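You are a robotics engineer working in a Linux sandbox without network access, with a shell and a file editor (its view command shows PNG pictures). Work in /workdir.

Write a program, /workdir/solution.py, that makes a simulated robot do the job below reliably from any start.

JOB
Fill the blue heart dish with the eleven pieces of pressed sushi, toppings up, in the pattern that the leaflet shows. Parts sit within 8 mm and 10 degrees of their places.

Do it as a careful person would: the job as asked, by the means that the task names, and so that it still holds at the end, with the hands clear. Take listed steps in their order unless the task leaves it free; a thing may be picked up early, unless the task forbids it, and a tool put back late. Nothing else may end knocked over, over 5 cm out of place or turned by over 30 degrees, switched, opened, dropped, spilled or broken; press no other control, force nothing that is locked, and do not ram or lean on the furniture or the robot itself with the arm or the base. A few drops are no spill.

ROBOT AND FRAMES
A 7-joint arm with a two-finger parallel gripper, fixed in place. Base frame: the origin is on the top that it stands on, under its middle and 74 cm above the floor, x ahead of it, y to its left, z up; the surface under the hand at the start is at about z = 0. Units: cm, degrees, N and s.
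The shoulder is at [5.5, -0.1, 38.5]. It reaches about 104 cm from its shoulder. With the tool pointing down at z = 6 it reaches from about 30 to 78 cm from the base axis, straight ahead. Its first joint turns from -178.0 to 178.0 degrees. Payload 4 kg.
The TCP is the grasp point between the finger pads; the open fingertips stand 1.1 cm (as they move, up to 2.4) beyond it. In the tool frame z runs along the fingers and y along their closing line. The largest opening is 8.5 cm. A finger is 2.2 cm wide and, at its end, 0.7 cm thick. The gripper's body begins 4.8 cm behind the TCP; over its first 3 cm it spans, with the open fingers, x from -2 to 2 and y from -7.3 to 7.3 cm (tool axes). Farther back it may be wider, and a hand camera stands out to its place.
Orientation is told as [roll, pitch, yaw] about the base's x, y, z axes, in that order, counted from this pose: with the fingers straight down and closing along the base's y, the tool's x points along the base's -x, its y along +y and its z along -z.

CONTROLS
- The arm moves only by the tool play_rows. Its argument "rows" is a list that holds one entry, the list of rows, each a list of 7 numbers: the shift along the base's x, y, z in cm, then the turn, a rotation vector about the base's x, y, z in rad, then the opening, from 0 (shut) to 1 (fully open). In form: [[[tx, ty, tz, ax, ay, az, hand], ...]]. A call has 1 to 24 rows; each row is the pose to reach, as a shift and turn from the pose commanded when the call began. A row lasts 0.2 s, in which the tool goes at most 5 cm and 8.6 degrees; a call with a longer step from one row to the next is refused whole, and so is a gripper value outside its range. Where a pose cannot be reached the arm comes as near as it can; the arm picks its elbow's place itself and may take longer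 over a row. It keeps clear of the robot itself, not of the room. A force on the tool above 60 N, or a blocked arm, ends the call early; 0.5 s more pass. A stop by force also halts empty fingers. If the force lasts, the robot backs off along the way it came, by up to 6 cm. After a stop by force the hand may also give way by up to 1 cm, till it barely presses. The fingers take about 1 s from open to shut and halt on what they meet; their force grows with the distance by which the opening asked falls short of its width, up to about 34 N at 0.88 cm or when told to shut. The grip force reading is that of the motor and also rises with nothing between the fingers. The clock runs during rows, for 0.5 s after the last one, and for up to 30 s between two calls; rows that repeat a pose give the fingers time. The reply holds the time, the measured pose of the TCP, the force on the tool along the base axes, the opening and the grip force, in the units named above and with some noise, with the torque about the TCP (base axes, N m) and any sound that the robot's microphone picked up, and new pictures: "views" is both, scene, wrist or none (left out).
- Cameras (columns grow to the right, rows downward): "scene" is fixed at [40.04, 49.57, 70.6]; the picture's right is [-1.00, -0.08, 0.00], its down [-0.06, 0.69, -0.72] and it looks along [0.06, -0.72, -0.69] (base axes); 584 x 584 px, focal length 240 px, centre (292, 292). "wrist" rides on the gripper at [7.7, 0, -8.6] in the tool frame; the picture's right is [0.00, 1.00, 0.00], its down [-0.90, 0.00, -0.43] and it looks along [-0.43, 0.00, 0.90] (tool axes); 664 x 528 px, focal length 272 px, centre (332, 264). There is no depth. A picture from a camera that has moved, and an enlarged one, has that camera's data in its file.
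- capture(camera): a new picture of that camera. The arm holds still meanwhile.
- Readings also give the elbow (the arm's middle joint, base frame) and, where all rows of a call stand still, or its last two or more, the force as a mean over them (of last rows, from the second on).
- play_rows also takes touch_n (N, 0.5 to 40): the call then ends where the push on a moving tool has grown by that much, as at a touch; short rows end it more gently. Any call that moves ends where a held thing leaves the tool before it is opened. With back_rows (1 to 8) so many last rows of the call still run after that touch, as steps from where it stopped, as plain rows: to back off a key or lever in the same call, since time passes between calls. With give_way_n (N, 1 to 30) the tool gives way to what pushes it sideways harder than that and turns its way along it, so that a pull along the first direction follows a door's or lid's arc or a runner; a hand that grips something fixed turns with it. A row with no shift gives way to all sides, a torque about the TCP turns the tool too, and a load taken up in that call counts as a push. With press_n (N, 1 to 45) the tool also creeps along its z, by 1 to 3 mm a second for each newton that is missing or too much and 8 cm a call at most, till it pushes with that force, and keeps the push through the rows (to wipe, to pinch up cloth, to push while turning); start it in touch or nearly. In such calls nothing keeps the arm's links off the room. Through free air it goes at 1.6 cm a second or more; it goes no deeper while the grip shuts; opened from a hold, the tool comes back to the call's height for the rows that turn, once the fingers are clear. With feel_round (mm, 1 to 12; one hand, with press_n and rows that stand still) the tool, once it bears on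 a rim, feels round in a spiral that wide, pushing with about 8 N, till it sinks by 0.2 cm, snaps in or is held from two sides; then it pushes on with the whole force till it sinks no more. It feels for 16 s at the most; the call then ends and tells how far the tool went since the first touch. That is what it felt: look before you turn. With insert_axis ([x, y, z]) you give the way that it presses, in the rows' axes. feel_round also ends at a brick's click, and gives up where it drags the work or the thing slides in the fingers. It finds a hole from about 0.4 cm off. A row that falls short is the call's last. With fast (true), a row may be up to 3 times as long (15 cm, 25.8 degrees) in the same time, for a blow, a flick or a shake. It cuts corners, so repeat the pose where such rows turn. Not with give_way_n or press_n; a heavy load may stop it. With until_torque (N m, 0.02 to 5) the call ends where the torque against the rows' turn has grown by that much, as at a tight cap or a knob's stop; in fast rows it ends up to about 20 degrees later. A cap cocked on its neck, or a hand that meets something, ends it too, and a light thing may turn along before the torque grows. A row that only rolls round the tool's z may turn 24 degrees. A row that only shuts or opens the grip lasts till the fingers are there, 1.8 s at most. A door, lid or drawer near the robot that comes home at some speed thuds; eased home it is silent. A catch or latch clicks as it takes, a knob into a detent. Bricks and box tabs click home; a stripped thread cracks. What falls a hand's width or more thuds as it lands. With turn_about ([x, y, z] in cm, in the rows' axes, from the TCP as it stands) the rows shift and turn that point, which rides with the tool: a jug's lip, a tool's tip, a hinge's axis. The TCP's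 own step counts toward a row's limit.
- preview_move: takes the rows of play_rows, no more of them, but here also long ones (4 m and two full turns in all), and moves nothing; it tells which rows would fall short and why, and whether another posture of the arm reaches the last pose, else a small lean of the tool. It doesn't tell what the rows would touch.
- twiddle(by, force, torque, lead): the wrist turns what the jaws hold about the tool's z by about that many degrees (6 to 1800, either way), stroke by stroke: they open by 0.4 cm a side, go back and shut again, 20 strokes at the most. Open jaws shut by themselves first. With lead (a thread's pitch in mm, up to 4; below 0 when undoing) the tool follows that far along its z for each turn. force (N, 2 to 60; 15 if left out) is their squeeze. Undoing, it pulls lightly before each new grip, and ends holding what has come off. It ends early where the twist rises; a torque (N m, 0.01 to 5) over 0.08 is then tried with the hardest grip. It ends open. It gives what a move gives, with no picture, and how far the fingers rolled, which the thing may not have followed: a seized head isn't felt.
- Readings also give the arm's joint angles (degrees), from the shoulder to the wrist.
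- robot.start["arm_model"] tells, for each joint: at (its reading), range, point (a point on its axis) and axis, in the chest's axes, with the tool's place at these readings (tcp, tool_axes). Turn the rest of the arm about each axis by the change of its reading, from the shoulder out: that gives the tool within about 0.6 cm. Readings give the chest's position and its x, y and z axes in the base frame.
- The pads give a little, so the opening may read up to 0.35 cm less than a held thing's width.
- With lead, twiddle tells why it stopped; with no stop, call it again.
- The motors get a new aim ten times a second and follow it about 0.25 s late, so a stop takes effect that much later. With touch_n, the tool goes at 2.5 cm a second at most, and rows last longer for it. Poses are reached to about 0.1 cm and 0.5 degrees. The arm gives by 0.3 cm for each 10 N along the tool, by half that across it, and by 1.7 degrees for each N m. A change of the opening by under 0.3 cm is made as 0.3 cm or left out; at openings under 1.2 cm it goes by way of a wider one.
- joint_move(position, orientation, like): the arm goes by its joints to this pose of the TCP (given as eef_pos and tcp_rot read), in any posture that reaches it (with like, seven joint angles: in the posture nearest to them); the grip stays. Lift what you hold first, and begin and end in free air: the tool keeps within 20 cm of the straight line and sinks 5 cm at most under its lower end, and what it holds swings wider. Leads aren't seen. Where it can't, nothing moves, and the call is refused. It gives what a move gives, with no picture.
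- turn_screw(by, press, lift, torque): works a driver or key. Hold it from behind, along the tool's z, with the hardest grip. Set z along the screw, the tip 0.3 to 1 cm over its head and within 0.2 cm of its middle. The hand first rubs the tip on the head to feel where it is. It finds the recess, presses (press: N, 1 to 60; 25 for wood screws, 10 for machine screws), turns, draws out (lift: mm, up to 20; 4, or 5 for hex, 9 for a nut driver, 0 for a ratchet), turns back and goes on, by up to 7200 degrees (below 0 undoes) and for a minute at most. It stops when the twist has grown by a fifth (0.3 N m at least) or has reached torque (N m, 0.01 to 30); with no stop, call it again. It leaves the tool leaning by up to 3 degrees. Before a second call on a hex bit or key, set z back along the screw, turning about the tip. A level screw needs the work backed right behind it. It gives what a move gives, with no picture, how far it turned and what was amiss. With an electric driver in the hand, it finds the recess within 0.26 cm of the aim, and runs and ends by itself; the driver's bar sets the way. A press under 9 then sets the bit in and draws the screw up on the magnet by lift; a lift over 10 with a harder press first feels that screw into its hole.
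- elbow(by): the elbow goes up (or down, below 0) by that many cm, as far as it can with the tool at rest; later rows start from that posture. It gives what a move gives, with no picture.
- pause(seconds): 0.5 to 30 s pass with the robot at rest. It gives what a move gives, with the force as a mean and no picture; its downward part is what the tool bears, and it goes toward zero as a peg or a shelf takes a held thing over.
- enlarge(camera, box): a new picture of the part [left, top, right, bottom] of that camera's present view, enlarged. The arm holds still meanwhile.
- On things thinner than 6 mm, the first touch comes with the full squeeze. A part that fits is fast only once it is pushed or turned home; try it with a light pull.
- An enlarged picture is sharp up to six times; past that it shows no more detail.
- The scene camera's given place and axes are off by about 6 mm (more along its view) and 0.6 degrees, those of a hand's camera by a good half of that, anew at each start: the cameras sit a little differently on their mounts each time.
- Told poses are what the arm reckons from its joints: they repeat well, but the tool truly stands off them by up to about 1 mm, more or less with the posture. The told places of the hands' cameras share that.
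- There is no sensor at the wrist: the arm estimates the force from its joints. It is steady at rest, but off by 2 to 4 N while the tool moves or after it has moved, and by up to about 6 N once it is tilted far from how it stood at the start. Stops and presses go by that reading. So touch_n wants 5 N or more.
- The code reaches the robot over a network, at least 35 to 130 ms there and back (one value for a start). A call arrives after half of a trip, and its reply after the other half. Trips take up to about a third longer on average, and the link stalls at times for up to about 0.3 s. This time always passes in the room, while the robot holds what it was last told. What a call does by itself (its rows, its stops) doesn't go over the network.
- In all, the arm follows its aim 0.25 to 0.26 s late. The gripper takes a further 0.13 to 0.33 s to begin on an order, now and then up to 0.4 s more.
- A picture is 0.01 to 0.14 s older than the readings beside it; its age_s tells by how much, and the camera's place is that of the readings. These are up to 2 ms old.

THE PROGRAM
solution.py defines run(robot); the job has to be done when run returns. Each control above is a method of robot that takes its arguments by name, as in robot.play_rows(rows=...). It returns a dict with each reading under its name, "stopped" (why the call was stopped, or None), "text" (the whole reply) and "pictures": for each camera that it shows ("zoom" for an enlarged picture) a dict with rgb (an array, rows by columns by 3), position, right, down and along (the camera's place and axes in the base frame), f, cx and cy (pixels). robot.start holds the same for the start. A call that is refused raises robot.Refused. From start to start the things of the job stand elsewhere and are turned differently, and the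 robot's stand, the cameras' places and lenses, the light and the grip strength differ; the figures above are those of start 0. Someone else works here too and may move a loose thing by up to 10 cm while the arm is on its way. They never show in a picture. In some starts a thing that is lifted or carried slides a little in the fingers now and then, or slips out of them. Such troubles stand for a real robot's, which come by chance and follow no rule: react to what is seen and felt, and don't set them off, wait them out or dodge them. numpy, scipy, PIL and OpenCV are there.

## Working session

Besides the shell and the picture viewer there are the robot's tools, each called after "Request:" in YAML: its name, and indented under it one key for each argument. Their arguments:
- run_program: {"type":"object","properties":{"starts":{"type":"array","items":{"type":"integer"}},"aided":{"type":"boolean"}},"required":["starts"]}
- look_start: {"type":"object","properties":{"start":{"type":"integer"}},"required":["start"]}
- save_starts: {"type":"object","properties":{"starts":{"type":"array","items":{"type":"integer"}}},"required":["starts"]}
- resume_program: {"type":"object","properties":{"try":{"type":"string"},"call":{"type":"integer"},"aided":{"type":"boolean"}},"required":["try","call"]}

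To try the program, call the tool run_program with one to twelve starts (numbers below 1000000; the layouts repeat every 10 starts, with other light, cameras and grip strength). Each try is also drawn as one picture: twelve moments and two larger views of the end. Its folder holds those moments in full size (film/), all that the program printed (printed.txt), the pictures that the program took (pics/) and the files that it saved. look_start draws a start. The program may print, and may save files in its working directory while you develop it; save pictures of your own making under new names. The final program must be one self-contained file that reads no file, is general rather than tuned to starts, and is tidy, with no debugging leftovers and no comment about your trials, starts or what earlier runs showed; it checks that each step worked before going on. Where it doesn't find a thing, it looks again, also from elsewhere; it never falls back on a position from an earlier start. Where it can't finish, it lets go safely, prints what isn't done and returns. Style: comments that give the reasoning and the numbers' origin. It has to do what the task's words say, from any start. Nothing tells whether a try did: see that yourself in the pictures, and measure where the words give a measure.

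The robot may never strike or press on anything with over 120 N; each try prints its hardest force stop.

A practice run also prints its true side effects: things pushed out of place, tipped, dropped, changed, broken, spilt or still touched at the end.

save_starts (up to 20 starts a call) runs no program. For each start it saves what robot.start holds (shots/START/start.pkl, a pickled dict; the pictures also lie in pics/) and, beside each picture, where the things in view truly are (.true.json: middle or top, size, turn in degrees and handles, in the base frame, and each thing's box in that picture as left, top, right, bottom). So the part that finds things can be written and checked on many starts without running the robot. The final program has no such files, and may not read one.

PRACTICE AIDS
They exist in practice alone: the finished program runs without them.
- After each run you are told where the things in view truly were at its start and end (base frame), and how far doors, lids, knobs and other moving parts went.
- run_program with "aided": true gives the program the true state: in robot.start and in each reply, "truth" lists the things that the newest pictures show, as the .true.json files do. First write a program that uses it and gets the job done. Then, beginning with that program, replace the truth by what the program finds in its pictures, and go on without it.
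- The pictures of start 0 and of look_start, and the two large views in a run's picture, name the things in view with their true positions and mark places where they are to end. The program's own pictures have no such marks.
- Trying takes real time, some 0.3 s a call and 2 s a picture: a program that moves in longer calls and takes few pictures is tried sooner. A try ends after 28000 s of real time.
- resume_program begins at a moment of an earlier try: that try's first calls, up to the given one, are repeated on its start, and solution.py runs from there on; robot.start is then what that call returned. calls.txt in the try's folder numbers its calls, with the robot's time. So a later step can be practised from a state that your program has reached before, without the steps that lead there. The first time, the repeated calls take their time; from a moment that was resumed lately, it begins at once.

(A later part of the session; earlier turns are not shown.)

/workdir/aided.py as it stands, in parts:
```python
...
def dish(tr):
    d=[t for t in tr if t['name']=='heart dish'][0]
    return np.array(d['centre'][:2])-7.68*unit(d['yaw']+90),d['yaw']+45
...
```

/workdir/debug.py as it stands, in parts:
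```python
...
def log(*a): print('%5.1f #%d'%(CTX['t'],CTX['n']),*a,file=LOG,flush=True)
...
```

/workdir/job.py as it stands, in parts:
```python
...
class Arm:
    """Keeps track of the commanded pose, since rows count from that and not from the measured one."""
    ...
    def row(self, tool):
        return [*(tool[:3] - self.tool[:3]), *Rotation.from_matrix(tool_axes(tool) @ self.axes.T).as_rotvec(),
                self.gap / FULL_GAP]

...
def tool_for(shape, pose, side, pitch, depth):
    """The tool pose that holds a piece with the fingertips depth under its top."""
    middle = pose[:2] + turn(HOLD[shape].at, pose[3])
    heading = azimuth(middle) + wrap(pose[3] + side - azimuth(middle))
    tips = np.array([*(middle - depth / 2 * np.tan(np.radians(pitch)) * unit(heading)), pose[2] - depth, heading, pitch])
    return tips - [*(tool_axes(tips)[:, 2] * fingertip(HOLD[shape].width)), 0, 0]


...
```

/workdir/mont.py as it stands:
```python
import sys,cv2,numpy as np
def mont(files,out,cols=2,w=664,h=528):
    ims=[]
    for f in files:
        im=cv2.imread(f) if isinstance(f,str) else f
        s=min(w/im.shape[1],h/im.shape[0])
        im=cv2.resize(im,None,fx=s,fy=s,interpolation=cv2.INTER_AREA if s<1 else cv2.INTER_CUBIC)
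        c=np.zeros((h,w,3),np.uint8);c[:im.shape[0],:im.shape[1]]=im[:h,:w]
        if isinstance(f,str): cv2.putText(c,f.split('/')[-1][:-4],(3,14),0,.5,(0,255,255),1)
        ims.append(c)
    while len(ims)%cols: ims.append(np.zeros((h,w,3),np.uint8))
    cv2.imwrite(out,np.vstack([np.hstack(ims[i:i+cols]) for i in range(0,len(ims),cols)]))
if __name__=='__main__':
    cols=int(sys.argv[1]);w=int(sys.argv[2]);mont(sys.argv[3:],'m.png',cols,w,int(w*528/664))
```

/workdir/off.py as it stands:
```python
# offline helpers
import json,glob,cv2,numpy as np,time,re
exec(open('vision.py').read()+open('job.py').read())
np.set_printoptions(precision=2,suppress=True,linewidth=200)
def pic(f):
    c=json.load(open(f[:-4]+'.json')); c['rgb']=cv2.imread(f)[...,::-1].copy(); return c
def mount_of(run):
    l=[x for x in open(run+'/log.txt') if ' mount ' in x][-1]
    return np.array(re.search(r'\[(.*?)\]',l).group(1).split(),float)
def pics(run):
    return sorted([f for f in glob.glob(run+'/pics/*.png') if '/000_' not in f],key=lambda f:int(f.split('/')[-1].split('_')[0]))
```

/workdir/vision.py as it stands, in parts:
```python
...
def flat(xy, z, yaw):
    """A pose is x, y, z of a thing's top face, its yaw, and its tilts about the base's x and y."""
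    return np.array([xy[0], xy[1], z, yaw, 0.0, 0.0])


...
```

Request:
run_program:
  starts: [0,2,3,4,5,6,7,8,9]
  aided: true

```text
start 0: the program ran to its end; ended at 321 s after 238 calls; force stops 0; side effects: none; picture: runs/020_start0/film.png
truly, at the start (base frame, cm): heart dish middle [31.1, -9.9, 1.1], turned -120.0 degrees; salmon sushi fan middle [51.5, -3.1, 1.6], turned -125.0 degrees; salmon sushi fan middle [7.8, -23.4, 1.6], turned -58.0 degrees; tuna sushi fan middle [10.5, -42.2, 1.6], turned -138.0 degrees; tuna sushi fan middle [47.8, 15.4, 1.6], turned -40.0 degrees; cucumber sushi bar middle [46.0, 3.5, 1.6], turned -131.0 degrees; cucumber sushi bar middle [1.1, -31.6, 1.6], turned -52.0 degrees; radish sushi square middle [58.8, 4.5, 1.6], turned -127.0 degrees; radish sushi square middle [18.2, -35.2, 1.6], turned -144.0 degrees; egg sushi square middle [40.1, 8.4, 1.6], turned -145.0 degrees; egg sushi square middle [12.5, -29.7, 1.6], turned -126.0 degrees; nori sushi square middle [53.5, 10.2, 1.6], turned -132.0 degrees; brown sushi tray middle [9.0, -32.6, 0.7], turned -138.0 degrees; sushi heart leaflet middle [47.1, -32.4, 13.3], turned -136.0 degrees
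truly, at the end (base frame, cm): heart dish middle [31.1, -9.9, 1.1], turned -120.0 degrees; salmon sushi fan middle [30.2, -17.5, 2.0], turned -164.0 degrees; salmon sushi fan middle [37.1, -5.2, 2.0], turned 15.0 degrees; tuna sushi fan middle [34.9, -16.2, 2.0], turned -74.0 degrees; tuna sushi fan middle [38.4, -9.9, 2.0], turned -74.0 degrees; cucumber sushi bar middle [27.7, -12.2, 2.0], turned 105.0 degrees; cucumber sushi bar middle [31.4, -5.9, 2.0], turned 15.0 degrees; radish sushi square middle [26.3, -7.3, 2.0], turned -74.0 degrees; radish sushi square middle [34.6, -12.0, 2.0], turned -74.0 degrees; egg sushi square middle [33.8, -8.7, 2.0], turned -165.0 degrees; egg sushi square middle [31.3, -12.9, 2.0], turned -75.0 degrees; nori sushi square middle [30.4, -9.6, 2.0], turned -164.0 degrees; sushi heart leaflet middle [47.1, -32.4, 13.3], turned -136.0 degrees; steel sushi tray middle [49.4, 6.4, 0.7], turned -135.0 degrees; brown sushi tray middle [9.0, -32.6, 0.7], turned -138.0 degrees
All eleven pieces are in place.

start 2: the program crashed; ended at 702 s after 546 calls; force stops 0; side effects: none; picture: runs/020_start2/film.png
truly, at the start (base frame, cm): heart dish middle [33.8, -6.7, 1.1], turned -128.0 degrees; salmon sushi fan middle [58.1, 4.0, 1.6], turned -123.0 degrees; salmon sushi fan middle [16.6, -15.1, 1.6], turned -57.0 degrees; tuna sushi fan middle [19.4, -34.0, 1.6], turned -137.0 degrees; tuna sushi fan middle [53.7, 22.4, 1.6], turned -38.0 degrees; cucumber sushi bar middle [52.4, 10.4, 1.6], turned -129.0 degrees; cucumber sushi bar middle [9.9, -23.4, 1.6], turned -51.0 degrees; radish sushi square middle [65.1, 11.9, 1.6], turned -125.0 degrees; radish sushi square middle [27.0, -26.9, 1.6], turned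 -143.0 degrees; egg sushi square middle [46.3, 15.1, 1.6], turned -143.0 degrees; egg sushi square middle [21.3, -21.5, 1.6], turned -125.0 degrees; nori sushi square middle [59.5, 17.4, 1.6], turned -130.0 degrees; sushi heart leaflet middle [57.6, -21.4, 13.3], turned -134.0 degrees; brown sushi tray middle [17.8, -24.3, 0.7], turned -137.0 degrees
truly, at the end (base frame, cm): heart dish middle [33.8, -6.7, 1.1], turned -128.0 degrees; salmon sushi fan middle [31.8, -14.1, 2.0], turned -173.0 degrees; salmon sushi fan middle [16.6, -15.1, 1.6], turned -57.0 degrees; tuna sushi fan middle [19.4, -34.0, 1.6], turned -137.0 degrees; tuna sushi fan middle [53.7, 22.4, 1.6], turned -38.0 degrees; cucumber sushi bar middle [52.4, 10.4, 1.6], turned -129.0 degrees; cucumber sushi bar middle [9.9, -23.4, 1.6], turned -51.0 degrees; radish sushi square middle [65.1, 11.9, 1.6], turned -125.0 degrees; radish sushi square middle [27.0, -26.9, 1.6], turned -143.0 degrees; egg sushi square middle [46.3, 15.1, 1.6], turned -143.0 degrees; egg sushi square middle [21.3, -21.5, 1.6], turned -125.0 degrees; nori sushi square middle [59.5, 17.4, 1.6], turned -130.0 degrees; brown sushi tray middle [17.8, -24.3, 0.7], turned -137.0 degrees; sushi heart leaflet middle [57.6, -21.4, 13.3], turned -134.0 degrees
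Stopped: -0.0011764705882345377 is not a number from 0 to 1
Traceback (most recent call last):
  File "solution.py", line 921, in run
    try: _run(Spy(robot))
         ~~~~^^^^^^^^^^^^
  File "solution.py", line 837, in run
    job.arm.go(at_height(job.arm.tool, max(job.arm.tool[2], 16)))
    ~~~~~~~~~~^^^^^^^^^^^^^^^^^^^^^^^^^^^^^^^^^^^^^^^^^^^^^^^^^^^
  File "solution.py", line 373, in go
    self.reply = self.robot.play_rows(rows=[[self.row(tool) for tool, _ in path]], **options)
                 ~~~~~~~~~~~~~~~~~~~~^^^^^^^^^^^^^^^^^^^^^^^^^^^^^^^^^^^^^^^^^^^^^^^^^^^^^^^^
  File "solution.py", line 852, in f
    r=getattr(s.r,n)(**k); CTX['n']+=1; CTX['t']=r.get('t',CTX['t'])
Refused: -0.0011764705882345377 is not a number from 0 to 1

start 3: the program ran to its end; ended at 334 s after 247 calls; force stops 0; side effects: none; picture: runs/020_start3/film.png
truly, at the start (base frame, cm): heart dish middle [34.4, -5.0, 1.1], turned -141.0 degrees; salmon sushi fan middle [55.7, 4.5, 1.6], turned -130.0 degrees; salmon sushi fan middle [14.3, -16.1, 1.6], turned -54.0 degrees; tuna sushi fan middle [18.2, -34.7, 1.6], turned -134.0 degrees; tuna sushi fan middle [53.7, 23.3, 1.6], turned -45.0 degrees; cucumber sushi bar middle [50.8, 11.6, 1.6], turned -136.0 degrees; cucumber sushi bar middle [8.1, -24.7, 1.6], turned -48.0 degrees; radish sushi square middle [63.6, 11.5, 1.6], turned -132.0 degrees; radish sushi square middle [25.4, -27.3, 1.6], turned -140.0 degrees; egg sushi square middle [45.4, 17.0, 1.6], turned -150.0 degrees; egg sushi square middle [19.4, -22.1, 1.6], turned -122.0 degrees; nori sushi square middle [58.8, 17.7, 1.6], turned -137.0 degrees; sushi heart leaflet middle [58.6, -20.4, 13.3], turned -136.0 degrees; brown sushi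 tray middle [16.1, -25.2, 0.7], turned -134.0 degrees
truly, at the end (base frame, cm): heart dish middle [34.4, -5.0, 1.1], turned -141.0 degrees; salmon sushi fan middle [30.8, -11.7, 2.0], turned 175.0 degrees; salmon sushi fan middle [41.8, -2.8, 2.0], turned -7.0 degrees; tuna sushi fan middle [35.5, -12.2, 2.0], turned -96.0 degrees; tuna sushi fan middle [41.2, -7.6, 2.0], turned -96.0 degrees; cucumber sushi bar middle [36.1, -1.2, 2.0], turned 174.0 degrees; cucumber sushi bar middle [30.5, -5.8, 2.0], turned -96.0 degrees; radish sushi square middle [36.9, -8.1, 2.0], turned 174.0 degrees; radish sushi square middle [31.0, -0.8, 2.0], turned -97.0 degrees; egg sushi square middle [37.3, -4.8, 2.0], turned 174.0 degrees; egg sushi square middle [33.5, -7.8, 2.0], turned -96.0 degrees; nori sushi square middle [34.1, -4.4, 2.0], turned 175.0 degrees; brown sushi tray middle [16.1, -25.2, 0.7], turned -134.0 degrees; sushi heart leaflet middle [58.6, -20.4, 13.3], turned -136.0 degrees; steel sushi tray middle [54.5, 14.3, 0.7], turned -140.0 degrees
All eleven pieces are in place.

start 4: the program ran to its end; ended at 1084 s after 1002 calls; force stops 0; side effects: none; picture: runs/020_start4/film.png
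truly, at the start (base frame, cm): heart dish middle [37.5, -6.1, 1.1], turned -112.0 degrees; salmon sushi fan middle [56.5, 4.5, 1.6], turned -127.0 degrees; salmon sushi fan middle [16.7, -14.5, 1.6], turned -52.0 degrees; tuna sushi fan middle [21.1, -33.0, 1.6], turned -132.0 degrees; tuna sushi fan middle [53.6, 23.1, 1.6], turned -42.0 degrees; cucumber sushi bar middle [51.3, 11.3, 1.6], turned -133.0 degrees; cucumber sushi bar middle [10.8, -23.3, 1.6], turned -46.0 degrees; radish sushi square middle [64.1, 11.7, 1.6], turned -129.0 degrees; radish sushi square middle [28.2, -25.3, 1.6], turned -138.0 degrees; egg sushi square middle [45.6, 16.5, 1.6], turned -147.0 degrees; egg sushi square middle [22.0, -20.4, 1.6], turned -120.0 degrees; nori sushi square middle [59.0, 17.7, 1.6], turned -134.0 degrees; sushi heart leaflet middle [55.1, -22.5, 13.3], turned -135.0 degrees; steel sushi tray middle [54.8, 14.1, 0.7], turned -137.0 degrees
truly, at the end (base frame, cm): heart dish middle [37.5, -6.1, 1.1], turned -112.0 degrees; salmon sushi fan middle [37.7, -13.8, 2.0], turned -157.0 degrees; salmon sushi fan middle [16.7, -14.5, 1.6], turned -52.0 degrees; tuna sushi fan middle [21.1, -33.0, 1.6], turned -132.0 degrees; tuna sushi fan middle [53.6, 23.1, 1.6], turned -42.0 degrees; cucumber sushi bar middle [51.3, 11.3, 1.6], turned -133.0 degrees; cucumber sushi bar middle [10.8, -23.3, 1.6], turned -46.0 degrees; radish sushi square middle [64.1, 11.7, 1.6], turned -129.0 degrees; radish sushi square middle [28.2, -25.3, 1.6], turned -138.0 degrees; egg sushi square middle [45.6, 16.5, 1.6], turned -147.0 degrees; egg sushi square middle [22.0, -20.4, 1.6], turned -120.0 degrees; nori sushi square middle [59.0, 17.7, 1.6], turned -134.0 degrees; brown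 sushi tray middle [18.7, -23.5, 0.7], turned -132.0 degrees; sushi heart leaflet middle [55.1, -22.5, 13.3], turned -135.0 degrees
Not in place: salmon, tuna, tuna, cucumber, cucumber, radish, nori, egg, egg, radish

start 5: the program ran to its end; ended at 302 s after 232 calls; force stops 0; side effects: none; picture: runs/020_start5/film.png
truly, at the start (base frame, cm): heart dish middle [35.1, -8.5, 1.1], turned -131.0 degrees; salmon sushi fan middle [56.3, 4.2, 1.6], turned -128.0 degrees; salmon sushi fan middle [16.2, -15.7, 1.6], turned -55.0 degrees; tuna sushi fan middle [19.6, -34.4, 1.6], turned -135.0 degrees; tuna sushi fan middle [53.6, 22.9, 1.6], turned -43.0 degrees; cucumber sushi bar middle [51.2, 11.1, 1.6], turned -134.0 degrees; cucumber sushi bar middle [9.8, -24.2, 1.6], turned -49.0 degrees; radish sushi square middle [64.0, 11.4, 1.6], turned -130.0 degrees; radish sushi square middle [27.0, -27.1, 1.6], turned -141.0 degrees; egg sushi square middle [45.5, 16.4, 1.6], turned -148.0 degrees; egg sushi square middle [21.1, -21.9, 1.6], turned -123.0 degrees; nori sushi square middle [59.0, 17.4, 1.6], turned -135.0 degrees; sushi heart leaflet middle [55.1, -22.5, 13.3], turned -135.0 degrees; steel sushi tray middle [54.8, 13.9, 0.7], turned -138.0 degrees
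truly, at the end (base frame, cm): heart dish middle [35.1, -8.5, 1.1], turned -131.0 degrees; salmon sushi fan middle [32.7, -15.9, 2.0], turned -174.0 degrees; salmon sushi fan middle [41.9, -5.0, 2.0], turned 4.0 degrees; tuna sushi fan middle [42.2, -10.1, 2.0], turned -86.0 degrees; tuna sushi fan middle [37.7, -15.4, 2.0], turned -85.0 degrees; cucumber sushi bar middle [36.0, -4.6, 2.0], turned -176.0 degrees; cucumber sushi bar middle [31.3, -10.2, 2.0], turned -86.0 degrees; radish sushi square middle [31.0, -5.0, 2.0], turned -176.0 degrees; radish sushi square middle [38.2, -11.1, 2.0], turned -87.0 degrees; egg sushi square middle [37.9, -7.8, 2.0], turned -177.0 degrees; egg sushi square middle [34.7, -11.4, 2.0], turned -85.0 degrees; nori sushi square middle [34.6, -8.0, 2.0], turned -175.0 degrees; brown sushi tray middle [17.7, -24.8, 0.7], turned -135.0 degrees; sushi heart leaflet middle [55.1, -22.5, 13.3], turned -135.0 degrees; steel sushi tray middle [54.8, 13.9, 0.7], turned -138.0 degrees
All eleven pieces are in place.

start 6: the program ran to its end; ended at 198 s after 142 calls; force stops 0; side effects: none; picture: runs/020_start6/film.png
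truly, at the start (base frame, cm): heart dish middle [32.7, -5.2, 1.1], turned -131.0 degrees; salmon sushi fan middle [57.1, 4.4, 1.6], turned -127.0 degrees; salmon sushi fan middle [15.0, -16.1, 1.6], turned -56.0 degrees; tuna sushi fan middle [18.1, -34.8, 1.6], turned -136.0 degrees; tuna sushi fan middle [54.1, 23.0, 1.6], turned -42.0 degrees; cucumber sushi bar middle [51.9, 11.2, 1.6], turned -133.0 degrees; cucumber sushi bar middle [8.4, -24.4, 1.6], turned -50.0 degrees; radish sushi square middle [64.6, 11.7, 1.6], turned -129.0 degrees; radish sushi square middle [25.6, -27.7, 1.6], turned -142.0 degrees; egg sushi square middle [46.1, 16.3, 1.6], turned -147.0 degrees; egg sushi square middle [19.8, -22.3, 1.6], turned -124.0 degrees; nori sushi square middle [59.5, 17.6, 1.6], turned -134.0 degrees; sushi heart leaflet middle [56.7, -21.2, 13.3], turned -136.0 degrees; brown sushi tray middle [16.3, -25.2, 0.7], turned -136.0 degrees
truly, at the end (base frame, cm): heart dish middle [32.7, -5.2, 1.1], turned -131.0 degrees; salmon sushi fan middle [30.2, -12.5, 2.0], turned -175.0 degrees; salmon sushi fan middle [39.4, -1.7, 2.0], turned 5.0 degrees; tuna sushi fan middle [35.1, -12.1, 2.0], turned -89.0 degrees; tuna sushi fan middle [39.7, -6.7, 2.0], turned -86.0 degrees; cucumber sushi bar middle [37.0, 3.3, 1.5], turned -171.0 degrees; cucumber sushi bar middle [29.0, -6.7, 2.0], turned -86.0 degrees; radish sushi square middle [64.6, 11.7, 1.6], turned -129.0 degrees; radish sushi square middle [25.6, -27.7, 1.6], turned -142.0 degrees; egg sushi square middle [46.1, 16.3, 1.6], turned -147.0 degrees; egg sushi square middle [19.8, -22.3, 1.6], turned -124.0 degrees; nori sushi square middle [59.5, 17.6, 1.6], turned -134.0 degrees; steel sushi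 tray middle [55.4, 14.0, 0.7], turned -137.0 degrees; sushi heart leaflet middle [56.7, -21.2, 13.3], turned -136.0 degrees
Stopped: the fingers cannot get at a cucumber piece
Not in place: cucumber, radish, nori, egg, egg, radish

start 7: the program ran to its end; ended at 328 s after 242 calls; force stops 0; side effects: none; picture: runs/020_start7/film.png
truly, at the start (base frame, cm): heart dish middle [35.9, -4.5, 1.1], turned -135.0 degrees; salmon sushi fan middle [56.0, 5.1, 1.6], turned -131.0 degrees; salmon sushi fan middle [13.0, -16.6, 1.6], turned -48.0 degrees; tuna sushi fan middle [18.8, -34.7, 1.6], turned -128.0 degrees; tuna sushi fan middle [54.2, 23.9, 1.6], turned -46.0 degrees; cucumber sushi bar middle [51.2, 12.2, 1.6], turned -137.0 degrees; cucumber sushi bar middle [7.8, -25.9, 1.6], turned -42.0 degrees; radish sushi square middle [64.0, 11.9, 1.6], turned -133.0 degrees; radish sushi square middle [25.2, -26.6, 1.6], turned -134.0 degrees; egg sushi square middle [45.8, 17.7, 1.6], turned -151.0 degrees; egg sushi square middle [18.7, -22.1, 1.6], turned -116.0 degrees; nori sushi square middle [59.2, 18.1, 1.6], turned -138.0 degrees; brown sushi tray middle [15.7, -25.5, 0.7], turned -128.0 degrees; sushi heart leaflet middle [55.5, -23.1, 13.3], turned -134.0 degrees
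truly, at the end (base frame, cm): heart dish middle [35.9, -4.5, 1.1], turned -135.0 degrees; salmon sushi fan middle [33.0, -11.6, 2.0], turned 180.0 degrees; salmon sushi fan middle [43.1, -1.6, 2.0], turned -2.0 degrees; tuna sushi fan middle [37.9, -11.6, 2.0], turned -90.0 degrees; tuna sushi fan middle [42.9, -6.5, 2.0], turned -89.0 degrees; cucumber sushi bar middle [37.4, -0.7, 2.0], turned -180.0 degrees; cucumber sushi bar middle [32.1, -5.7, 2.0], turned -90.0 degrees; radish sushi square middle [32.1, -0.6, 2.0], turned -180.0 degrees; radish sushi square middle [38.7, -7.5, 2.0], turned -88.0 degrees; egg sushi square middle [35.4, -7.4, 2.0], turned 178.0 degrees; egg sushi square middle [38.7, -4.1, 2.0], turned -91.0 degrees; nori sushi square middle [35.5, -4.0, 2.0], turned 178.0 degrees; sushi heart leaflet middle [55.5, -23.1, 13.3], turned -134.0 degrees; brown sushi tray middle [15.7, -25.5, 0.7], turned -128.0 degrees; steel sushi tray middle [54.9, 14.8, 0.7], turned -141.0 degrees
All eleven pieces are in place.

start 8: the program ran to its end; ended at 325 s after 243 calls; force stops 0; side effects: none; picture: runs/020_start8/film.png
truly, at the start (base frame, cm): heart dish middle [35.8, -5.2, 1.1], turned -163.0 degrees; salmon sushi fan middle [55.9, 4.1, 1.6], turned -127.0 degrees; salmon sushi fan middle [15.7, -16.3, 1.6], turned -57.0 degrees; tuna sushi fan middle [18.7, -35.1, 1.6], turned -137.0 degrees; tuna sushi fan middle [52.8, 22.7, 1.6], turned -42.0 degrees; cucumber sushi bar middle [50.6, 10.9, 1.6], turned -133.0 degrees; cucumber sushi bar middle [9.1, -24.7, 1.6], turned -51.0 degrees; radish sushi square middle [63.4, 11.4, 1.6], turned -129.0 degrees; radish sushi square middle [26.3, -28.0, 1.6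], turned -143.0 degrees; egg sushi square middle [44.9, 16.0, 1.6], turned -147.0 degrees; egg sushi square middle [20.5, -22.6, 1.6], turned -125.0 degrees; nori sushi square middle [58.3, 17.3, 1.6], turned -134.0 degrees; steel sushi tray middle [54.1, 13.7, 0.7], turned -137.0 degrees; napkin middle [68.4, 31.4, 2.3], its own corners [[67.9, 29.7, 0.1], [76.0, 26.1, 0.2], [65.6, 36.9, 5.3], [64.8, 41.1, 0.1]], 15% lying open; sushi heart leaflet middle [59.0, -21.7, 13.3], turned -135.0 degrees
truly, at the end (base frame, cm): heart dish middle [35.8, -5.2, 1.1], turned -163.0 degrees; salmon sushi fan middle [29.9, -10.2, 2.0], turned 153.0 degrees; salmon sushi fan middle [43.5, -5.9, 2.0], turned -28.0 degrees; tuna sushi fan middle [41.0, -10.3, 2.0], turned -118.0 degrees; tuna sushi fan middle [34.5, -12.3, 2.0], turned -115.0 degrees; cucumber sushi bar middle [38.8, -2.4, 2.0], turned 152.0 degrees; cucumber sushi bar middle [31.8, -4.7, 2.0], turned 62.0 degrees; radish sushi square middle [34.4, -0.1, 2.0], turned 151.0 degrees; radish sushi square middle [36.9, -8.9, 2.0], turned -118.0 degrees; egg sushi square middle [38.6, -6.1, 2.0], turned 150.0 degrees; egg sushi square middle [34.1, -7.5, 2.0], turned -119.0 degrees; nori sushi square middle [35.7, -4.5, 2.0], turned 153.0 degrees; brown sushi tray middle [17.0, -25.5, 0.7], turned -137.0 degrees; sushi heart leaflet middle [59.0, -21.7, 13.3], turned -135.0 degrees; steel sushi tray middle [54.1, 13.7, 0.7], turned -137.0 degrees
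All eleven pieces are in place.

start 9: the program ran to its end; ended at 340 s after 258 calls; force stops 0; side effects: none; picture: runs/020_start9/film.png
truly, at the start (base frame, cm): heart dish middle [37.2, -5.1, 1.1], turned -130.0 degrees; salmon sushi fan middle [56.3, 4.3, 1.6], turned -130.0 degrees; salmon sushi fan middle [14.8, -15.5, 1.6], turned -56.0 degrees; tuna sushi fan middle [18.0, -34.2, 1.6], turned -136.0 degrees; tuna sushi fan middle [54.2, 23.1, 1.6], turned -45.0 degrees; cucumber sushi bar middle [51.4, 11.3, 1.6], turned -136.0 degrees; cucumber sushi bar middle [8.3, -23.9, 1.6], turned -50.0 degrees; radish sushi square middle [64.2, 11.3, 1.6], turned -132.0 degrees; radish sushi square middle [25.5, -27.1, 1.6], turned -142.0 degrees; egg sushi square middle [45.9, 16.8, 1.6], turned -150.0 degrees; egg sushi square middle [19.7, -21.7, 1.6], turned -124.0 degrees; nori sushi square middle [59.4, 17.4, 1.6], turned -137.0 degrees; sushi heart leaflet middle [55.6, -23.5, 13.3], turned -136.0 degrees; brown sushi tray middle [16.2, -24.6, 0.7], turned -136.0 degrees
truly, at the end (base frame, cm): heart dish middle [37.2, -5.1, 1.1], turned -130.0 degrees; salmon sushi fan middle [35.0, -12.5, 2.0], turned -174.0 degrees; salmon sushi fan middle [43.8, -1.4, 2.0], turned 8.0 degrees; tuna sushi fan middle [39.9, -11.9, 2.0], turned -84.0 degrees; tuna sushi fan middle [44.4, -6.3, 2.0], turned -85.0 degrees; cucumber sushi bar middle [38.0, -1.2, 2.0], turned -175.0 degrees; cucumber sushi bar middle [33.5, -6.7, 2.0], turned -85.0 degrees; radish sushi square middle [40.4, -7.8, 2.0], turned -176.0 degrees; radish sushi square middle [33.0, -1.7, 2.0], turned -85.0 degrees; egg sushi square middle [40.0, -4.4,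 2.0], turned -175.0 degrees; egg sushi square middle [36.9, -8.0, 2.0], turned -84.0 degrees; nori sushi square middle [36.7, -4.6, 2.0], turned -174.0 degrees; sushi heart leaflet middle [55.6, -23.5, 13.3], turned -136.0 degrees; brown sushi tray middle [16.2, -24.6, 0.7], turned -136.0 degrees; steel sushi tray middle [55.0, 14.0, 0.7], turned -140.0 degrees
All eleven pieces are in place.
```

```bash
cd /workdir; grep -h VERDICT runs/020_*/log.txt | cut -c1-160; for s in 2 4; do echo == $s; sed -n 13,34p runs/020_start$s/log.txt | cut -c1-170; done; echo == 6; tail -32 runs/020_start6/log.txt | cut -c1-200
```

```text
320.6 #238 VERDICT ok 2.1/1 1.1/0 1.7/1 1.5/1 2.0/0 1.6/0 1.8/1 1.2/1 1.7/0 1.0/0 1.2/1
334.4 #247 VERDICT ok 1.3/1 2.1/-1 1.8/0 1.5/0 0.4/0 2.2/0 0.6/-1 1.5/1 1.4/0 0.5/0 0.1/0
1083.5 #1002 VERDICT FAIL 2.7/0 BAD1(tilt0 z3.1) 140.3/-180 BAD2(tilt0 z2.7) 298.5/-65 BAD3(tilt0 z2.7) 296.9/25 BAD4(tilt0 z2.7) 261.0/-66 BAD5(tilt0 z2.7) 195
301.6 #232 VERDICT ok 3.0/2 1.4/0 2.0/1 1.3/0 2.9/0 0.5/0 0.7/0 0.6/1 1.3/1 0.3/-1 0.9/-1
198.3 #142 VERDICT FAIL 2.0/1 0.9/1 1.4/-3 0.4/0 0.7/0 BAD5(tilt90 z3.1) 57.6/5 BAD6(tilt0 z2.7) 261.9/34 BAD7(tilt0 z2.7) 352.9/42 BAD8(tilt0 z2.7) 190.4/-38 B
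327.6 #242 VERDICT ok 1.8/0 2.8/-2 1.8/0 0.9/1 0.4/0 3.3/0 1.2/0 0.8/-2 0.8/-2 0.8/-1 1.8/2
324.6 #243 VERDICT ok 2.7/1 2.2/0 2.2/3 1.1/0 2.7/0 1.9/0 1.6/-1 1.1/1 0.6/-1 0.8/-2 1.3/0
339.8 #258 VERDICT ok 2.8/1 1.8/3 1.6/1 2.1/0 1.1/0 0.5/0 1.1/0 0.7/1 0.8/1 0.4/0 2.0/-1
== 2
 85.1 #46 in_hand  [ 0.03 -0.02 -0.02 -0.28 -0.16] q0.88 err [-0.04  0.05  0.06 -0.11] tilt 1
 89.8 #50 inspect dish q0.93 [-0.04 -0.03 -0.01] q 80 (41) (52) (38) (44) (34) (50) (4) (15) (1) (2) NEW 0 [-0.    0.06 -0.56] tool [0.04 0.04] err [-0.    0.07 -0.   -0.
 95.2 #54 spot salmon d [-0.03 -0.01  0.02] q0.86 err [ 0.03 -0.02  0.11 -0.64] tilt 0
 95.2 #54 close_in 1 [ 16.63 -15.12   2.81 302.36] [ 10.79 -45.    18.     1.43   0.  ]
101.0 #59 grip 4.40 -> 4.45 0.03 N
105.4 #63 grip 4.35 -> 4.32 0.10 N
109.8 #67 grip 4.30 -> 4.32 0.07 N
114.2 #71 grip 4.25 -> 4.25 0.03 N
118.8 #75 grip 4.20 -> 4.25 0.10 N
123.2 #79 grip 4.15 -> 4.11 0.03 N
124.4 #80 put_back 
127.3 #82 inspect dish q0.95 [ 0.02  0.02 -0.01] q 82 (41) (53) (39) (44) (36) (49) (3) (15) (1) (1)
132.3 #86 spot salmon d [-0.01  0.03 -0.04] q0.84 err [ 0.03 -0.06  0.14 -0.8 ] tilt 0
132.3 #86 close_in 1 [ 16.63 -15.16   2.84 302.2 ] [  8.29 -45.    16.     1.58   0.  ]
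138.8 #91 grip 4.07 -> 4.11 0.03 N
143.0 #95 grip 4.02 -> 4.01 0.00 N
147.4 #99 grip 3.97 -> 4.01 0.03 N
152.2 #103 grip 3.92 -> 3.91 0.13 N
156.8 #107 grip 3.87 -> 3.91 0.00 N
161.2 #111 grip 3.82 -> 3.81 0.00 N
162.3 #112 put_back 
165.2 #114 inspect dish q0.95 [-0.01 -0.04 -0.02] q 82 (41) (53) (39) (45) (36) (49) (3) (15) (2) (2)
== 4
 83.3 #49 spot salmon d [-0.05  0.01  0.01] q0.85 err [-0.01  0.18  0.13 -0.6 ] tilt 0
 83.3 #49 close_in 1 [ 16.69 -14.32   2.83 307.4 ] [ 10.75 -45.    18.     1.43   0.  ]
 88.4 #54 grip 4.40 -> 4.44 0.03 N
 92.8 #58 grip 4.35 -> 4.32 0.07 N
 97.3 #62 grip 4.30 -> 4.32 0.13 N
101.8 #66 grip 4.25 -> 4.24 0.10 N
106.3 #70 grip 4.20 -> 4.24 0.10 N
110.6 #74 grip 4.15 -> 4.12 0.10 N
111.8 #75 put_back 
114.3 #77 inspect dish q0.95 [ 0.07  0.02 -0.  ] q 81 (44) (53) (41) (50) (38) (53) (5) (14) (4) (5)
119.1 #81 spot salmon 2 NONE []
122.6 #85 spot salmon 2 NONE []
124.0 #87 spot salmon d [ 0.01 -0.04  0.11] q0.80 err [ 0.02  0.06  0.42 -0.29] tilt 0
126.0 #89 spot salmon 2 NONE []
128.9 #93 spot salmon 2 NONE []
131.8 #97 spot salmon 2 NONE []
133.2 #99 spot salmon d [0.01 0.   0.03] q0.79 err [ 0.01  0.04  0.47 -0.35] tilt 0
134.7 #101 spot salmon 2 NONE []
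134.7 #101 close_in 1 None
141.3 #105 survey {'salmon': [[16.7, -14.3, 2.7]], 'tuna': [[53.6, 23.3, 2.7], [21.2, -32.8, 2.7]], 'cucumber': [[51.1, 11.4, 2.7], [10.8, -23.2, 2.7]], 'radish': [[63.9,
146.7 #109 spot salmon 2 NONE []
148.2 #111 spot salmon d [-0.02  0.01  0.1 ] q0.80 err [ 0.03  0.15  0.23 -0.19] tilt 0
== 6
107.9 #72 dish_under_hand  [-0.04 -0.02  0.01] q0.91
110.3 #75 in_hand  [-0.06 -0.    0.07  0.11 -0.59] q0.93 err [-0.11 -0.01  0.07 -0.35] tilt 1
113.9 #79 inspect dish q0.95 [-0.02 -0.01 -0.06] q 88 94 95 (45) (51) (48) (49) (4) (22) (13) (37) NEW 2 [ 0.05 -0.07 -2.34] tool [-0.08  0.02] err [-0.03 -0.11 -0.    0.13] tilt 0
118.7 #83 spot tuna d [ 0.05 -0.    0.06] q0.95 err [-0.04 -0.06  0.02 -0.39] tilt 0
118.7 #83 close_in 3 [ 54.06  22.94   2.72 317.61] [  0.5  135.     0.     1.35   0.  ]
124.5 #88 grip 4.40 -> 4.43 0.57 N
124.5 #88 aim 3 [0.05 0.13] gap 0.27
129.3 #91 in_hand  [ 0.02  0.01  0.01 -0.31 -0.03] q0.89 err [-0.09 -0.13  0.01  0.16] tilt 1
129.3 #91 dish_under_hand  [-0.06 -0.    0.08] q0.87
131.8 #94 in_hand  [-0.03  0.05  0.03  0.12 -0.17] q0.92 err [-0.11 -0.13  0.07 -0.33] tilt 1
135.5 #98 inspect dish q0.95 [0.   0.02 0.04] q 88 93 95 93 (51) (48) (49) (5) (28) (24) (50) NEW 3 [-0.08 -0.11  0.3 ] tool [-0.02  0.14] err [-0.01 -0.05 -0.   -0.19] tilt 0
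142.5 #102 spot cucumber d [0.06 0.   0.03] q0.94 err [-0.04 -0.1   0.06 -0.35] tilt 0
142.5 #102 close_in 4 [  8.36 -24.5    2.76 129.65] [  3.49 180.     6.     1.6  180.  ]
148.1 #107 grip 3.00 -> 3.05 0.97 N
148.1 #107 aim 4 [ 0.12 -0.12] gap 0.28
152.0 #110 in_hand  [ 0.03 -0.05 -0.4  -0.17 -0.51] q0.88 err [-0.01 -0.1   0.07  0.34] tilt 0
152.0 #110 dish_under_hand  [0.08 0.09 0.12] q0.86
154.8 #113 in_hand  [-0.    0.01 -0.14 -0.08 -0.62] q0.84 err [-0.07  0.02  0.06 -0.46] tilt 0
159.0 #117 inspect dish q0.93 [ 0.02  0.02 -0.04] q 92 88 93 95 89 (46) (49) (25) (42) (25) (46) NEW 4 [-0.02  0.06  0.16] tool [-0.02  0.06] err [-0.09 -0.01 -0.   -0.37] tilt 0
166.0 #121 spot cucumber d [-0.04 -0.03  0.01] q0.95 err [-0.14 -0.1  -0.   -0.18] tilt 0
166.0 #121 close_in 5 [51.76 11.1   2.7  46.82] [0.02 0.   0.   1.6  0.  ]
171.6 #126 grip 3.00 -> 3.05 0.93 N
171.6 #126 aim 5 [-0.12 -0.03] gap 0.19
175.2 #129 in_hand LOST [ 0.03 -0.03 -0.72 -0.26 -0.97] q0.58 
181.5 #133 put_back 
183.9 #135 inspect dish q0.91 [-0.02 -0.05  0.06] q 90 88 96 93 89 (48) (56) (25) (47) (23) (46)
187.1 #137 spot cucumber 10.5 NONE []
187.1 #137 close_in 5 None
192.8 #141 survey {'salmon': [], 'tuna': [], 'cucumber': [[37.0, 3.4, 2.7]], 'radish': [[25.5, -27.8, 2.7], [64.4, 11.6, 2.7]], 'egg': [[19.7, -22.4, 2.7], [45.9, 16.3, 2.7]], 'nori': [[59.3, 17.7, 2.
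192.8 #141 put_back 
198.3 #142 VERDICT FAIL 2.0/1 0.9/1 1.4/-3 0.4/0 0.7/0 BAD5(tilt90 z3.1) 57.6/5 BAD6(tilt0 z2.7) 261.9/34 BAD7(tilt0 z2.7) 352.9/42 BAD8(tilt0 z2.7) 190.4/-38 BAD9(tilt0 z2.7) 233.8/29 BAD10(tilt0 z2.
198.3 #142 real 356 s
```

```bash
cd /workdir && python3 - <<'E'
from off import *
for s,ns in ((2,(52,54,84,86)),(4,(47,49,79,81,85,87,89)),(1,())):
    try: T=[json.loads(l) for l in open('runs/020_start%d/truth.jsonl'%s)]
    except: continue
    for t in T:
        if t['n'] in ns: print(s,t['n'],t['tag'],t['eef'],t['pos'])
print(tool_for('fan',flat((16.63,-15.12),2.81,302.36),-45,18,1.43))
print(tool_for('fan',flat((16.69,-14.32),2.83,307.4),-45,18,1.43))
E
sed -n 45,62p runs/020_start2/calls.txt; ls runs/020_start2/film; python3 mont.py 3 600 runs/020_start2/film/*0[3-5]*.png
```

```text
2 52 close_in [] [13.29, -25.08, 20.13]
2 54 close_in [] [13.47, -25.12, 16.84]
2 84 close_in [] [13.33, -24.83, 24.11]
2 86 close_in [] [13.37, -24.96, 17.13]
4 47 close_in [] [14.25, -24.48, 20.16]
4 49 close_in [] [14.33, -24.38, 17.05]
4 79 close_in [] [14.32, -24.34, 27.77]
4 81 close_in [] [14.42, -24.49, 20.88]
4 85 close_in [] [14.44, -24.47, 20.94]
4 87 close_in [] [14.37, -24.45, 27.99]
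4 89 close_in [] [14.47, -24.53, 21.0]
[  15.69  -15.36    3.46 -102.64   18.  ]
[ 15.78 -14.65   3.48 -97.6   18.  ]
45 85.1 s play_rows
46 85.1 s enlarge
47 86.5 s play_rows
48 87.7 s play_rows
49 89.8 s play_rows
50 89.9 s enlarge
51 93.8 s play_rows
52 93.8 s capture
53 95.2 s play_rows
54 95.2 s enlarge
55 96.4 s play_rows
56 97.7 s play_rows
57 98.9 s play_rows
58 99.9 s pause
59 101.0 s pause
60 102.2 s play_rows
61 103.3 s play_rows
62 104.4 s pause
00_0s.png
01_25s.png
02_75s.png
03_99s.png
04_124s.png
05_175s.png
06_217s.png
07_302s.png
08_374s.png
09_463s.png
10_634s.png
11_702s.png
```

```bash
cd /workdir && cat > exp.py <<'E'
def run(robot):
    np.set_printoptions(precision=2,suppress=True,linewidth=200)
    arm=Arm(robot)
    print(robot.start['text'][:700])
    print(arm.tool)
    pose=flat((16.63,-15.12),2.81,302.36)
    for gap in (5.5,):
      arm.gap=gap
      for pitch in (14,18,22,30):
        t=tool_for('fan',pose,-45,pitch,1.43)
        r=robot.preview_move(rows=[[arm.row(t+[0,0,4,0,0]),arm.row(t)]])
        print(pitch,t,{k:v for k,v in r.items() if k!='pictures'})
E
cat vision.py job.py exp.py > solution.py
```

```text
(no output)
```

Request:
resume_program:
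  try: "020_start2"
  call: 51

```text
start 2: the program ran to its end; ended at 94 s after 4 calls; force stops 0; side effects: none; picture: runs/021_start2/film.png
truly, at the start (base frame, cm): heart dish middle [33.8, -6.7, 1.1], turned -128.0 degrees; salmon sushi fan middle [58.1, 4.0, 1.6], turned -123.0 degrees; salmon sushi fan middle [16.6, -15.1, 1.6], turned -57.0 degrees; tuna sushi fan middle [19.4, -34.0, 1.6], turned -137.0 degrees; tuna sushi fan middle [53.7, 22.4, 1.6], turned -38.0 degrees; cucumber sushi bar middle [52.4, 10.4, 1.6], turned -129.0 degrees; cucumber sushi bar middle [9.9, -23.4, 1.6], turned -51.0 degrees; radish sushi square middle [65.1, 11.9, 1.6], turned -125.0 degrees; radish sushi square middle [27.0, -26.9, 1.6], turned -143.0 degrees; egg sushi square middle [46.3, 15.1, 1.6], turned -143.0 degrees; egg sushi square middle [21.3, -21.5, 1.6], turned -125.0 degrees; nori sushi square middle [59.5, 17.4, 1.6], turned -130.0 degrees; sushi heart leaflet middle [57.6, -21.4, 13.3], turned -134.0 degrees; brown sushi tray middle [17.8, -24.3, 0.7], turned -137.0 degrees
truly, at the end (base frame, cm): heart dish middle [33.8, -6.7, 1.1], turned -128.0 degrees; salmon sushi fan middle [31.8, -14.1, 2.0], turned -173.0 degrees; salmon sushi fan middle [16.6, -15.1, 1.6], turned -57.0 degrees; tuna sushi fan middle [19.4, -34.0, 1.6], turned -137.0 degrees; tuna sushi fan middle [53.7, 22.4, 1.6], turned -38.0 degrees; cucumber sushi bar middle [52.4, 10.4, 1.6], turned -129.0 degrees; cucumber sushi bar middle [9.9, -23.4, 1.6], turned -51.0 degrees; radish sushi square middle [65.1, 11.9, 1.6], turned -125.0 degrees; radish sushi square middle [27.0, -26.9, 1.6], turned -143.0 degrees; egg sushi square middle [46.3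, 15.1, 1.6], turned -143.0 degrees; egg sushi square middle [21.3, -21.5, 1.6], turned -125.0 degrees; nori sushi square middle [59.5, 17.4, 1.6], turned -130.0 degrees; brown sushi tray middle [17.8, -24.3, 0.7], turned -137.0 degrees; sushi heart leaflet middle [57.6, -21.4, 13.3], turned -134.0 degrees
t: 93.8
eef_pos: [15.83, -15.4, 14.3]
tcp_rot: [0.1, -18.2, 74.7]
wrist_force: [1.0, -0.3, -0.9]
torque: [0.0, 0.16, 0.18]
finger_gap: 8.53
grasp_force: 0.1
joint angles: [-87.1, 31.9, -17.5, 140.9, -2.4, 23.6, -32.0]
elbow: [6.5, -22.1, 74.29]
joints allow a turn about the tool's z of: [250.0, -320.0]
chest position: [0.01, -0.0, 38.47]
chest axes: [[1.0, 0.0, 0.0], [0.0, 1.0, 0.0], [0.0, 0.0, 1.0]]
[  15.83  -15.4    14.3  -105.27   18.2 ]
14 [  15.71  -15.27    3.5  -102.64   14.  ] {'stopped': None, 'text': "would fall short: row 1, 2 (row 1: the arm would meet the robot's body; short by 3.6 cm and 3.0 degrees; another posture of the arm reaches the last pose)", 'would fall short': "row 1, 2 (row 1: the arm would meet the robot's body; short by 3.6 cm and 3.0 degrees; another posture of the arm reaches the last pose)"}
18 [  15.69  -15.36    3.46 -102.64   18.  ] {'stopped': None, 'text': "would fall short: row 1, 2 (row 1: the arm would meet the robot's body; short by 3.6 cm and 1.0 degrees; another posture of the arm reaches the last pose)", 'would fall short': "row 1, 2 (row 1: the arm would meet the robot's body; short by 3.6 cm and 1.0 degrees; another posture of the arm reaches the last pose)"}
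22 [  15.67  -15.45    3.41 -102.64   22.  ] {'stopped': None, 'text': "would fall short: row 1, 2 (row 1: the arm would meet the robot's body; short by 3.6 cm and 2.0 degrees; another posture of the arm reaches the last pose)", 'would fall short': "row 1, 2 (row 1: the arm would meet the robot's body; short by 3.6 cm and 2.0 degrees; another posture of the arm reaches the last pose)"}
30 [  15.64  -15.6     3.28 -102.64   30.  ] {'stopped': None, 'text': 'every row is in reach', 'every row is in reach': ''}
```

```bash
cd /workdir && cat > ev.sh <<'E'
# events in logs
for d in "$@"; do echo "== $d $(grep -E 'VERDICT|real' $d/log.txt | cut -c1-90 | tr '\n' ' ')"; grep -E 'LOST|MOVED|NONE|STOP|GONE|shift|put_back|survey|find_dish|Error|None|NOTE' $d/log.txt | tail -n +3 | sed -E 's/inspect dish.*(GONE|shift)/inspect \1/' | cut -c1-${W:-130} | head -${N:-14}; done
E
bash ev.sh runs/020_start{0,3,5,6,7,8,9}; for s in 0 3 5 6 7 8 9; do grep in_hand runs/020_start$s/log.txt | awk 'NR%2==1' | sed -E 's/.*in_hand [A-Z]* *\[ *([^ ]+) +([^ ]+) +([^ ]+) +([^ ]+) +([^] ]+) *\] q0.([0-9]+).*/\3,\4,\5(\6)/' | tr '\n' ' '; echo; done
```

```text
== runs/020_start0 320.6 #238 VERDICT ok 2.1/1 1.1/0 1.7/1 1.5/1 2.0/0 1.6/0 1.8/1 1.2/1 1.7/0 1.0/0 1.2/1 320.6 #238 real 546 s 
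== runs/020_start3 334.4 #247 VERDICT ok 1.3/1 2.1/-1 1.8/0 1.5/0 0.4/0 2.2/0 0.6/-1 1.5/1 1.4/0 0.5/0 0.1/0 334.4 #247 real 543 s 
 70.6 #36 survey {'salmon': [[14.5, -16.2, 2.7], [55.7, 4.5, 2.7]], 'tuna': [[18.5, -34.6, 2.7], [53.6, 23.2, 2.7]], 'cucumber': [
150.7 #100   STOP stopped in row 1: the held thing left the tool; the commanded pose is  [52.88, 23.2, 3.51] 4.76 0.0
== runs/020_start5 301.6 #232 VERDICT ok 3.0/2 1.4/0 2.0/1 1.3/0 2.9/0 0.5/0 0.7/0 0.6/1 1.3/1 0.3/-1 0.9/-1 301.6 #232 real 507 s 
== runs/020_start6 198.3 #142 VERDICT FAIL 2.0/1 0.9/1 1.4/-3 0.4/0 0.7/0 BAD5(tilt90 z3.1) 57.6/5 BAD6(tilt0 198.3 #142 real 356 s 
175.2 #129 in_hand LOST [ 0.03 -0.03 -0.72 -0.26 -0.97] q0.58 
181.5 #133 put_back 
187.1 #137 spot cucumber 10.5 NONE []
187.1 #137 close_in 5 None
192.8 #141 survey {'salmon': [], 'tuna': [], 'cucumber': [[37.0, 3.4, 2.7]], 'radish': [[25.5, -27.8, 2.7], [64.4, 11.6, 2.7]], 'e
192.8 #141 put_back 
== runs/020_start7 327.6 #242 VERDICT ok 1.8/0 2.8/-2 1.8/0 0.9/1 0.4/0 3.3/0 1.2/0 0.8/-2 0.8/-2 0.8/-1 1.8/ 327.6 #242 real 544 s 
== runs/020_start8 324.6 #243 VERDICT ok 2.7/1 2.2/0 2.2/3 1.1/0 2.7/0 1.9/0 1.6/-1 1.1/1 0.6/-1 0.8/-2 1.3/0 324.6 #243 real 533 s 
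101.2 #61   STOP stopped in row 1: the held thing left the tool; the commanded pose is  [14.77, -16.68, 3.88] 4.4 0.7
== runs/020_start9 339.8 #258 VERDICT ok 2.8/1 1.8/3 1.6/1 2.1/0 1.1/0 0.5/0 1.1/0 0.7/1 0.8/1 0.4/0 2.0/-1 339.8 #258 real 641 s 
 89.4 #48 survey {'salmon': [[14.7, -15.6, 2.7], [56.2, 4.2, 2.7]], 'tuna': [[17.9, -34.2, 2.7], [54.1, 22.7, 2.7]], 'cucumber': [
0.2,-0.,0.06(80) 0.1,0.64,-0.34(78) 0.11,0.01,-0.34(91) 0.17,-0.12,0.58(84) -0.07,-0.43,0.54(84) 0.03,-0.57,-0.27(87) 0.34,0.37,-0.44(71) 0.18,-0.13,0.03(79) 0.19,-0.19,-0.33(87) 0.07,-0.45,0.31(84) 0.19,-0.05,0.25(82) 
-0.07,-0.02,-0.46(82) -0.16,-0.25,-0.07(78) 0.08,-0.35,-0.62(88) 0.18,-0.47,-0.06(87) 0.16,-0.33,-0.47(88) 0.22,-0.63,0.02(88) 0.13,0.12,-0.41(84) 0.29,-0.14,-0.16(90) 0.15,0.14,-0.04(91) 0.18,-0.28,0.06(91) 0.26,-0.,0.48(82) 
0.31,-0.15,-0.45(78) 0.3,-0.1,-0.44(75) 0.2,-0.01,-0.36(91) -0.06,-0.21,0.61(83) 0.05,-0.05,-0.54(81) 0.34,-0.03,-0.35(83) 0.24,0.31,-0.24(78) 0.32,0.31,-0.71(80) 0.1,0.35,-0.08(80) 0.16,0.34,0.05(90) 0.12,0.25,0.3(78) 
0.26,-0.47,-0.26(83) -0.09,0.94,-0.95(75) 0.07,0.18,0.16(90) 0.01,-0.31,-0.03(89) -0.4,-0.17,-0.51(88) -0.72,-0.26,-0.97(58) 
0.09,0.09,-0.37(72) 0.03,-0.23,-0.14(73) 0.19,-0.75,-1.37(78) 0.3,0.19,-0.26(80) 0.04,-0.25,-0.12(84) 0.09,-0.3,-0.28(83) 0.26,-0.17,0.22(82) 0.13,0.14,-0.2(82) 0.12,0.31,-0.18(87) 0.07,0.3,-0.33(86) 0.16,0.1,-0.18(81) 
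0.11,-0.74,0.24(80) 0.2,-0.35,-0.18(77) 0.03,-0.13,0.21(66) 0.18,0.31,-0.76(82) 0.1,-0.6,-0.61(90) 0.25,-0.02,0.22(79) 0.18,0.04,0.04(82) 0.22,0.07,0.07(88) 0.18,0.11,-0.24(88) 0.14,0.07,0.45(92) 0.29,0.35,-0.19(79) 
0.32,0.06,-0.58(76) -0.03,1.15,-1.52(66) 0.13,0.35,-0.76(88) -0.05,0.08,-0.24(88) -0.38,-0.41,0.11(87) -0.17,-0.48,-0.06(85) 0.16,-0.05,-0.37(83) 0.14,-0.14,-0.33(82) 0.06,0.25,-0.57(86) 0.18,-0.09,0.27(90) 0.2,0.14,-0.09(86) 
```

```bash
cd /workdir && python3 mont.py 3 600 $(ls runs/020_start6/pics/*.png | tail -7 | head -6)
```

```text
(no output)
```

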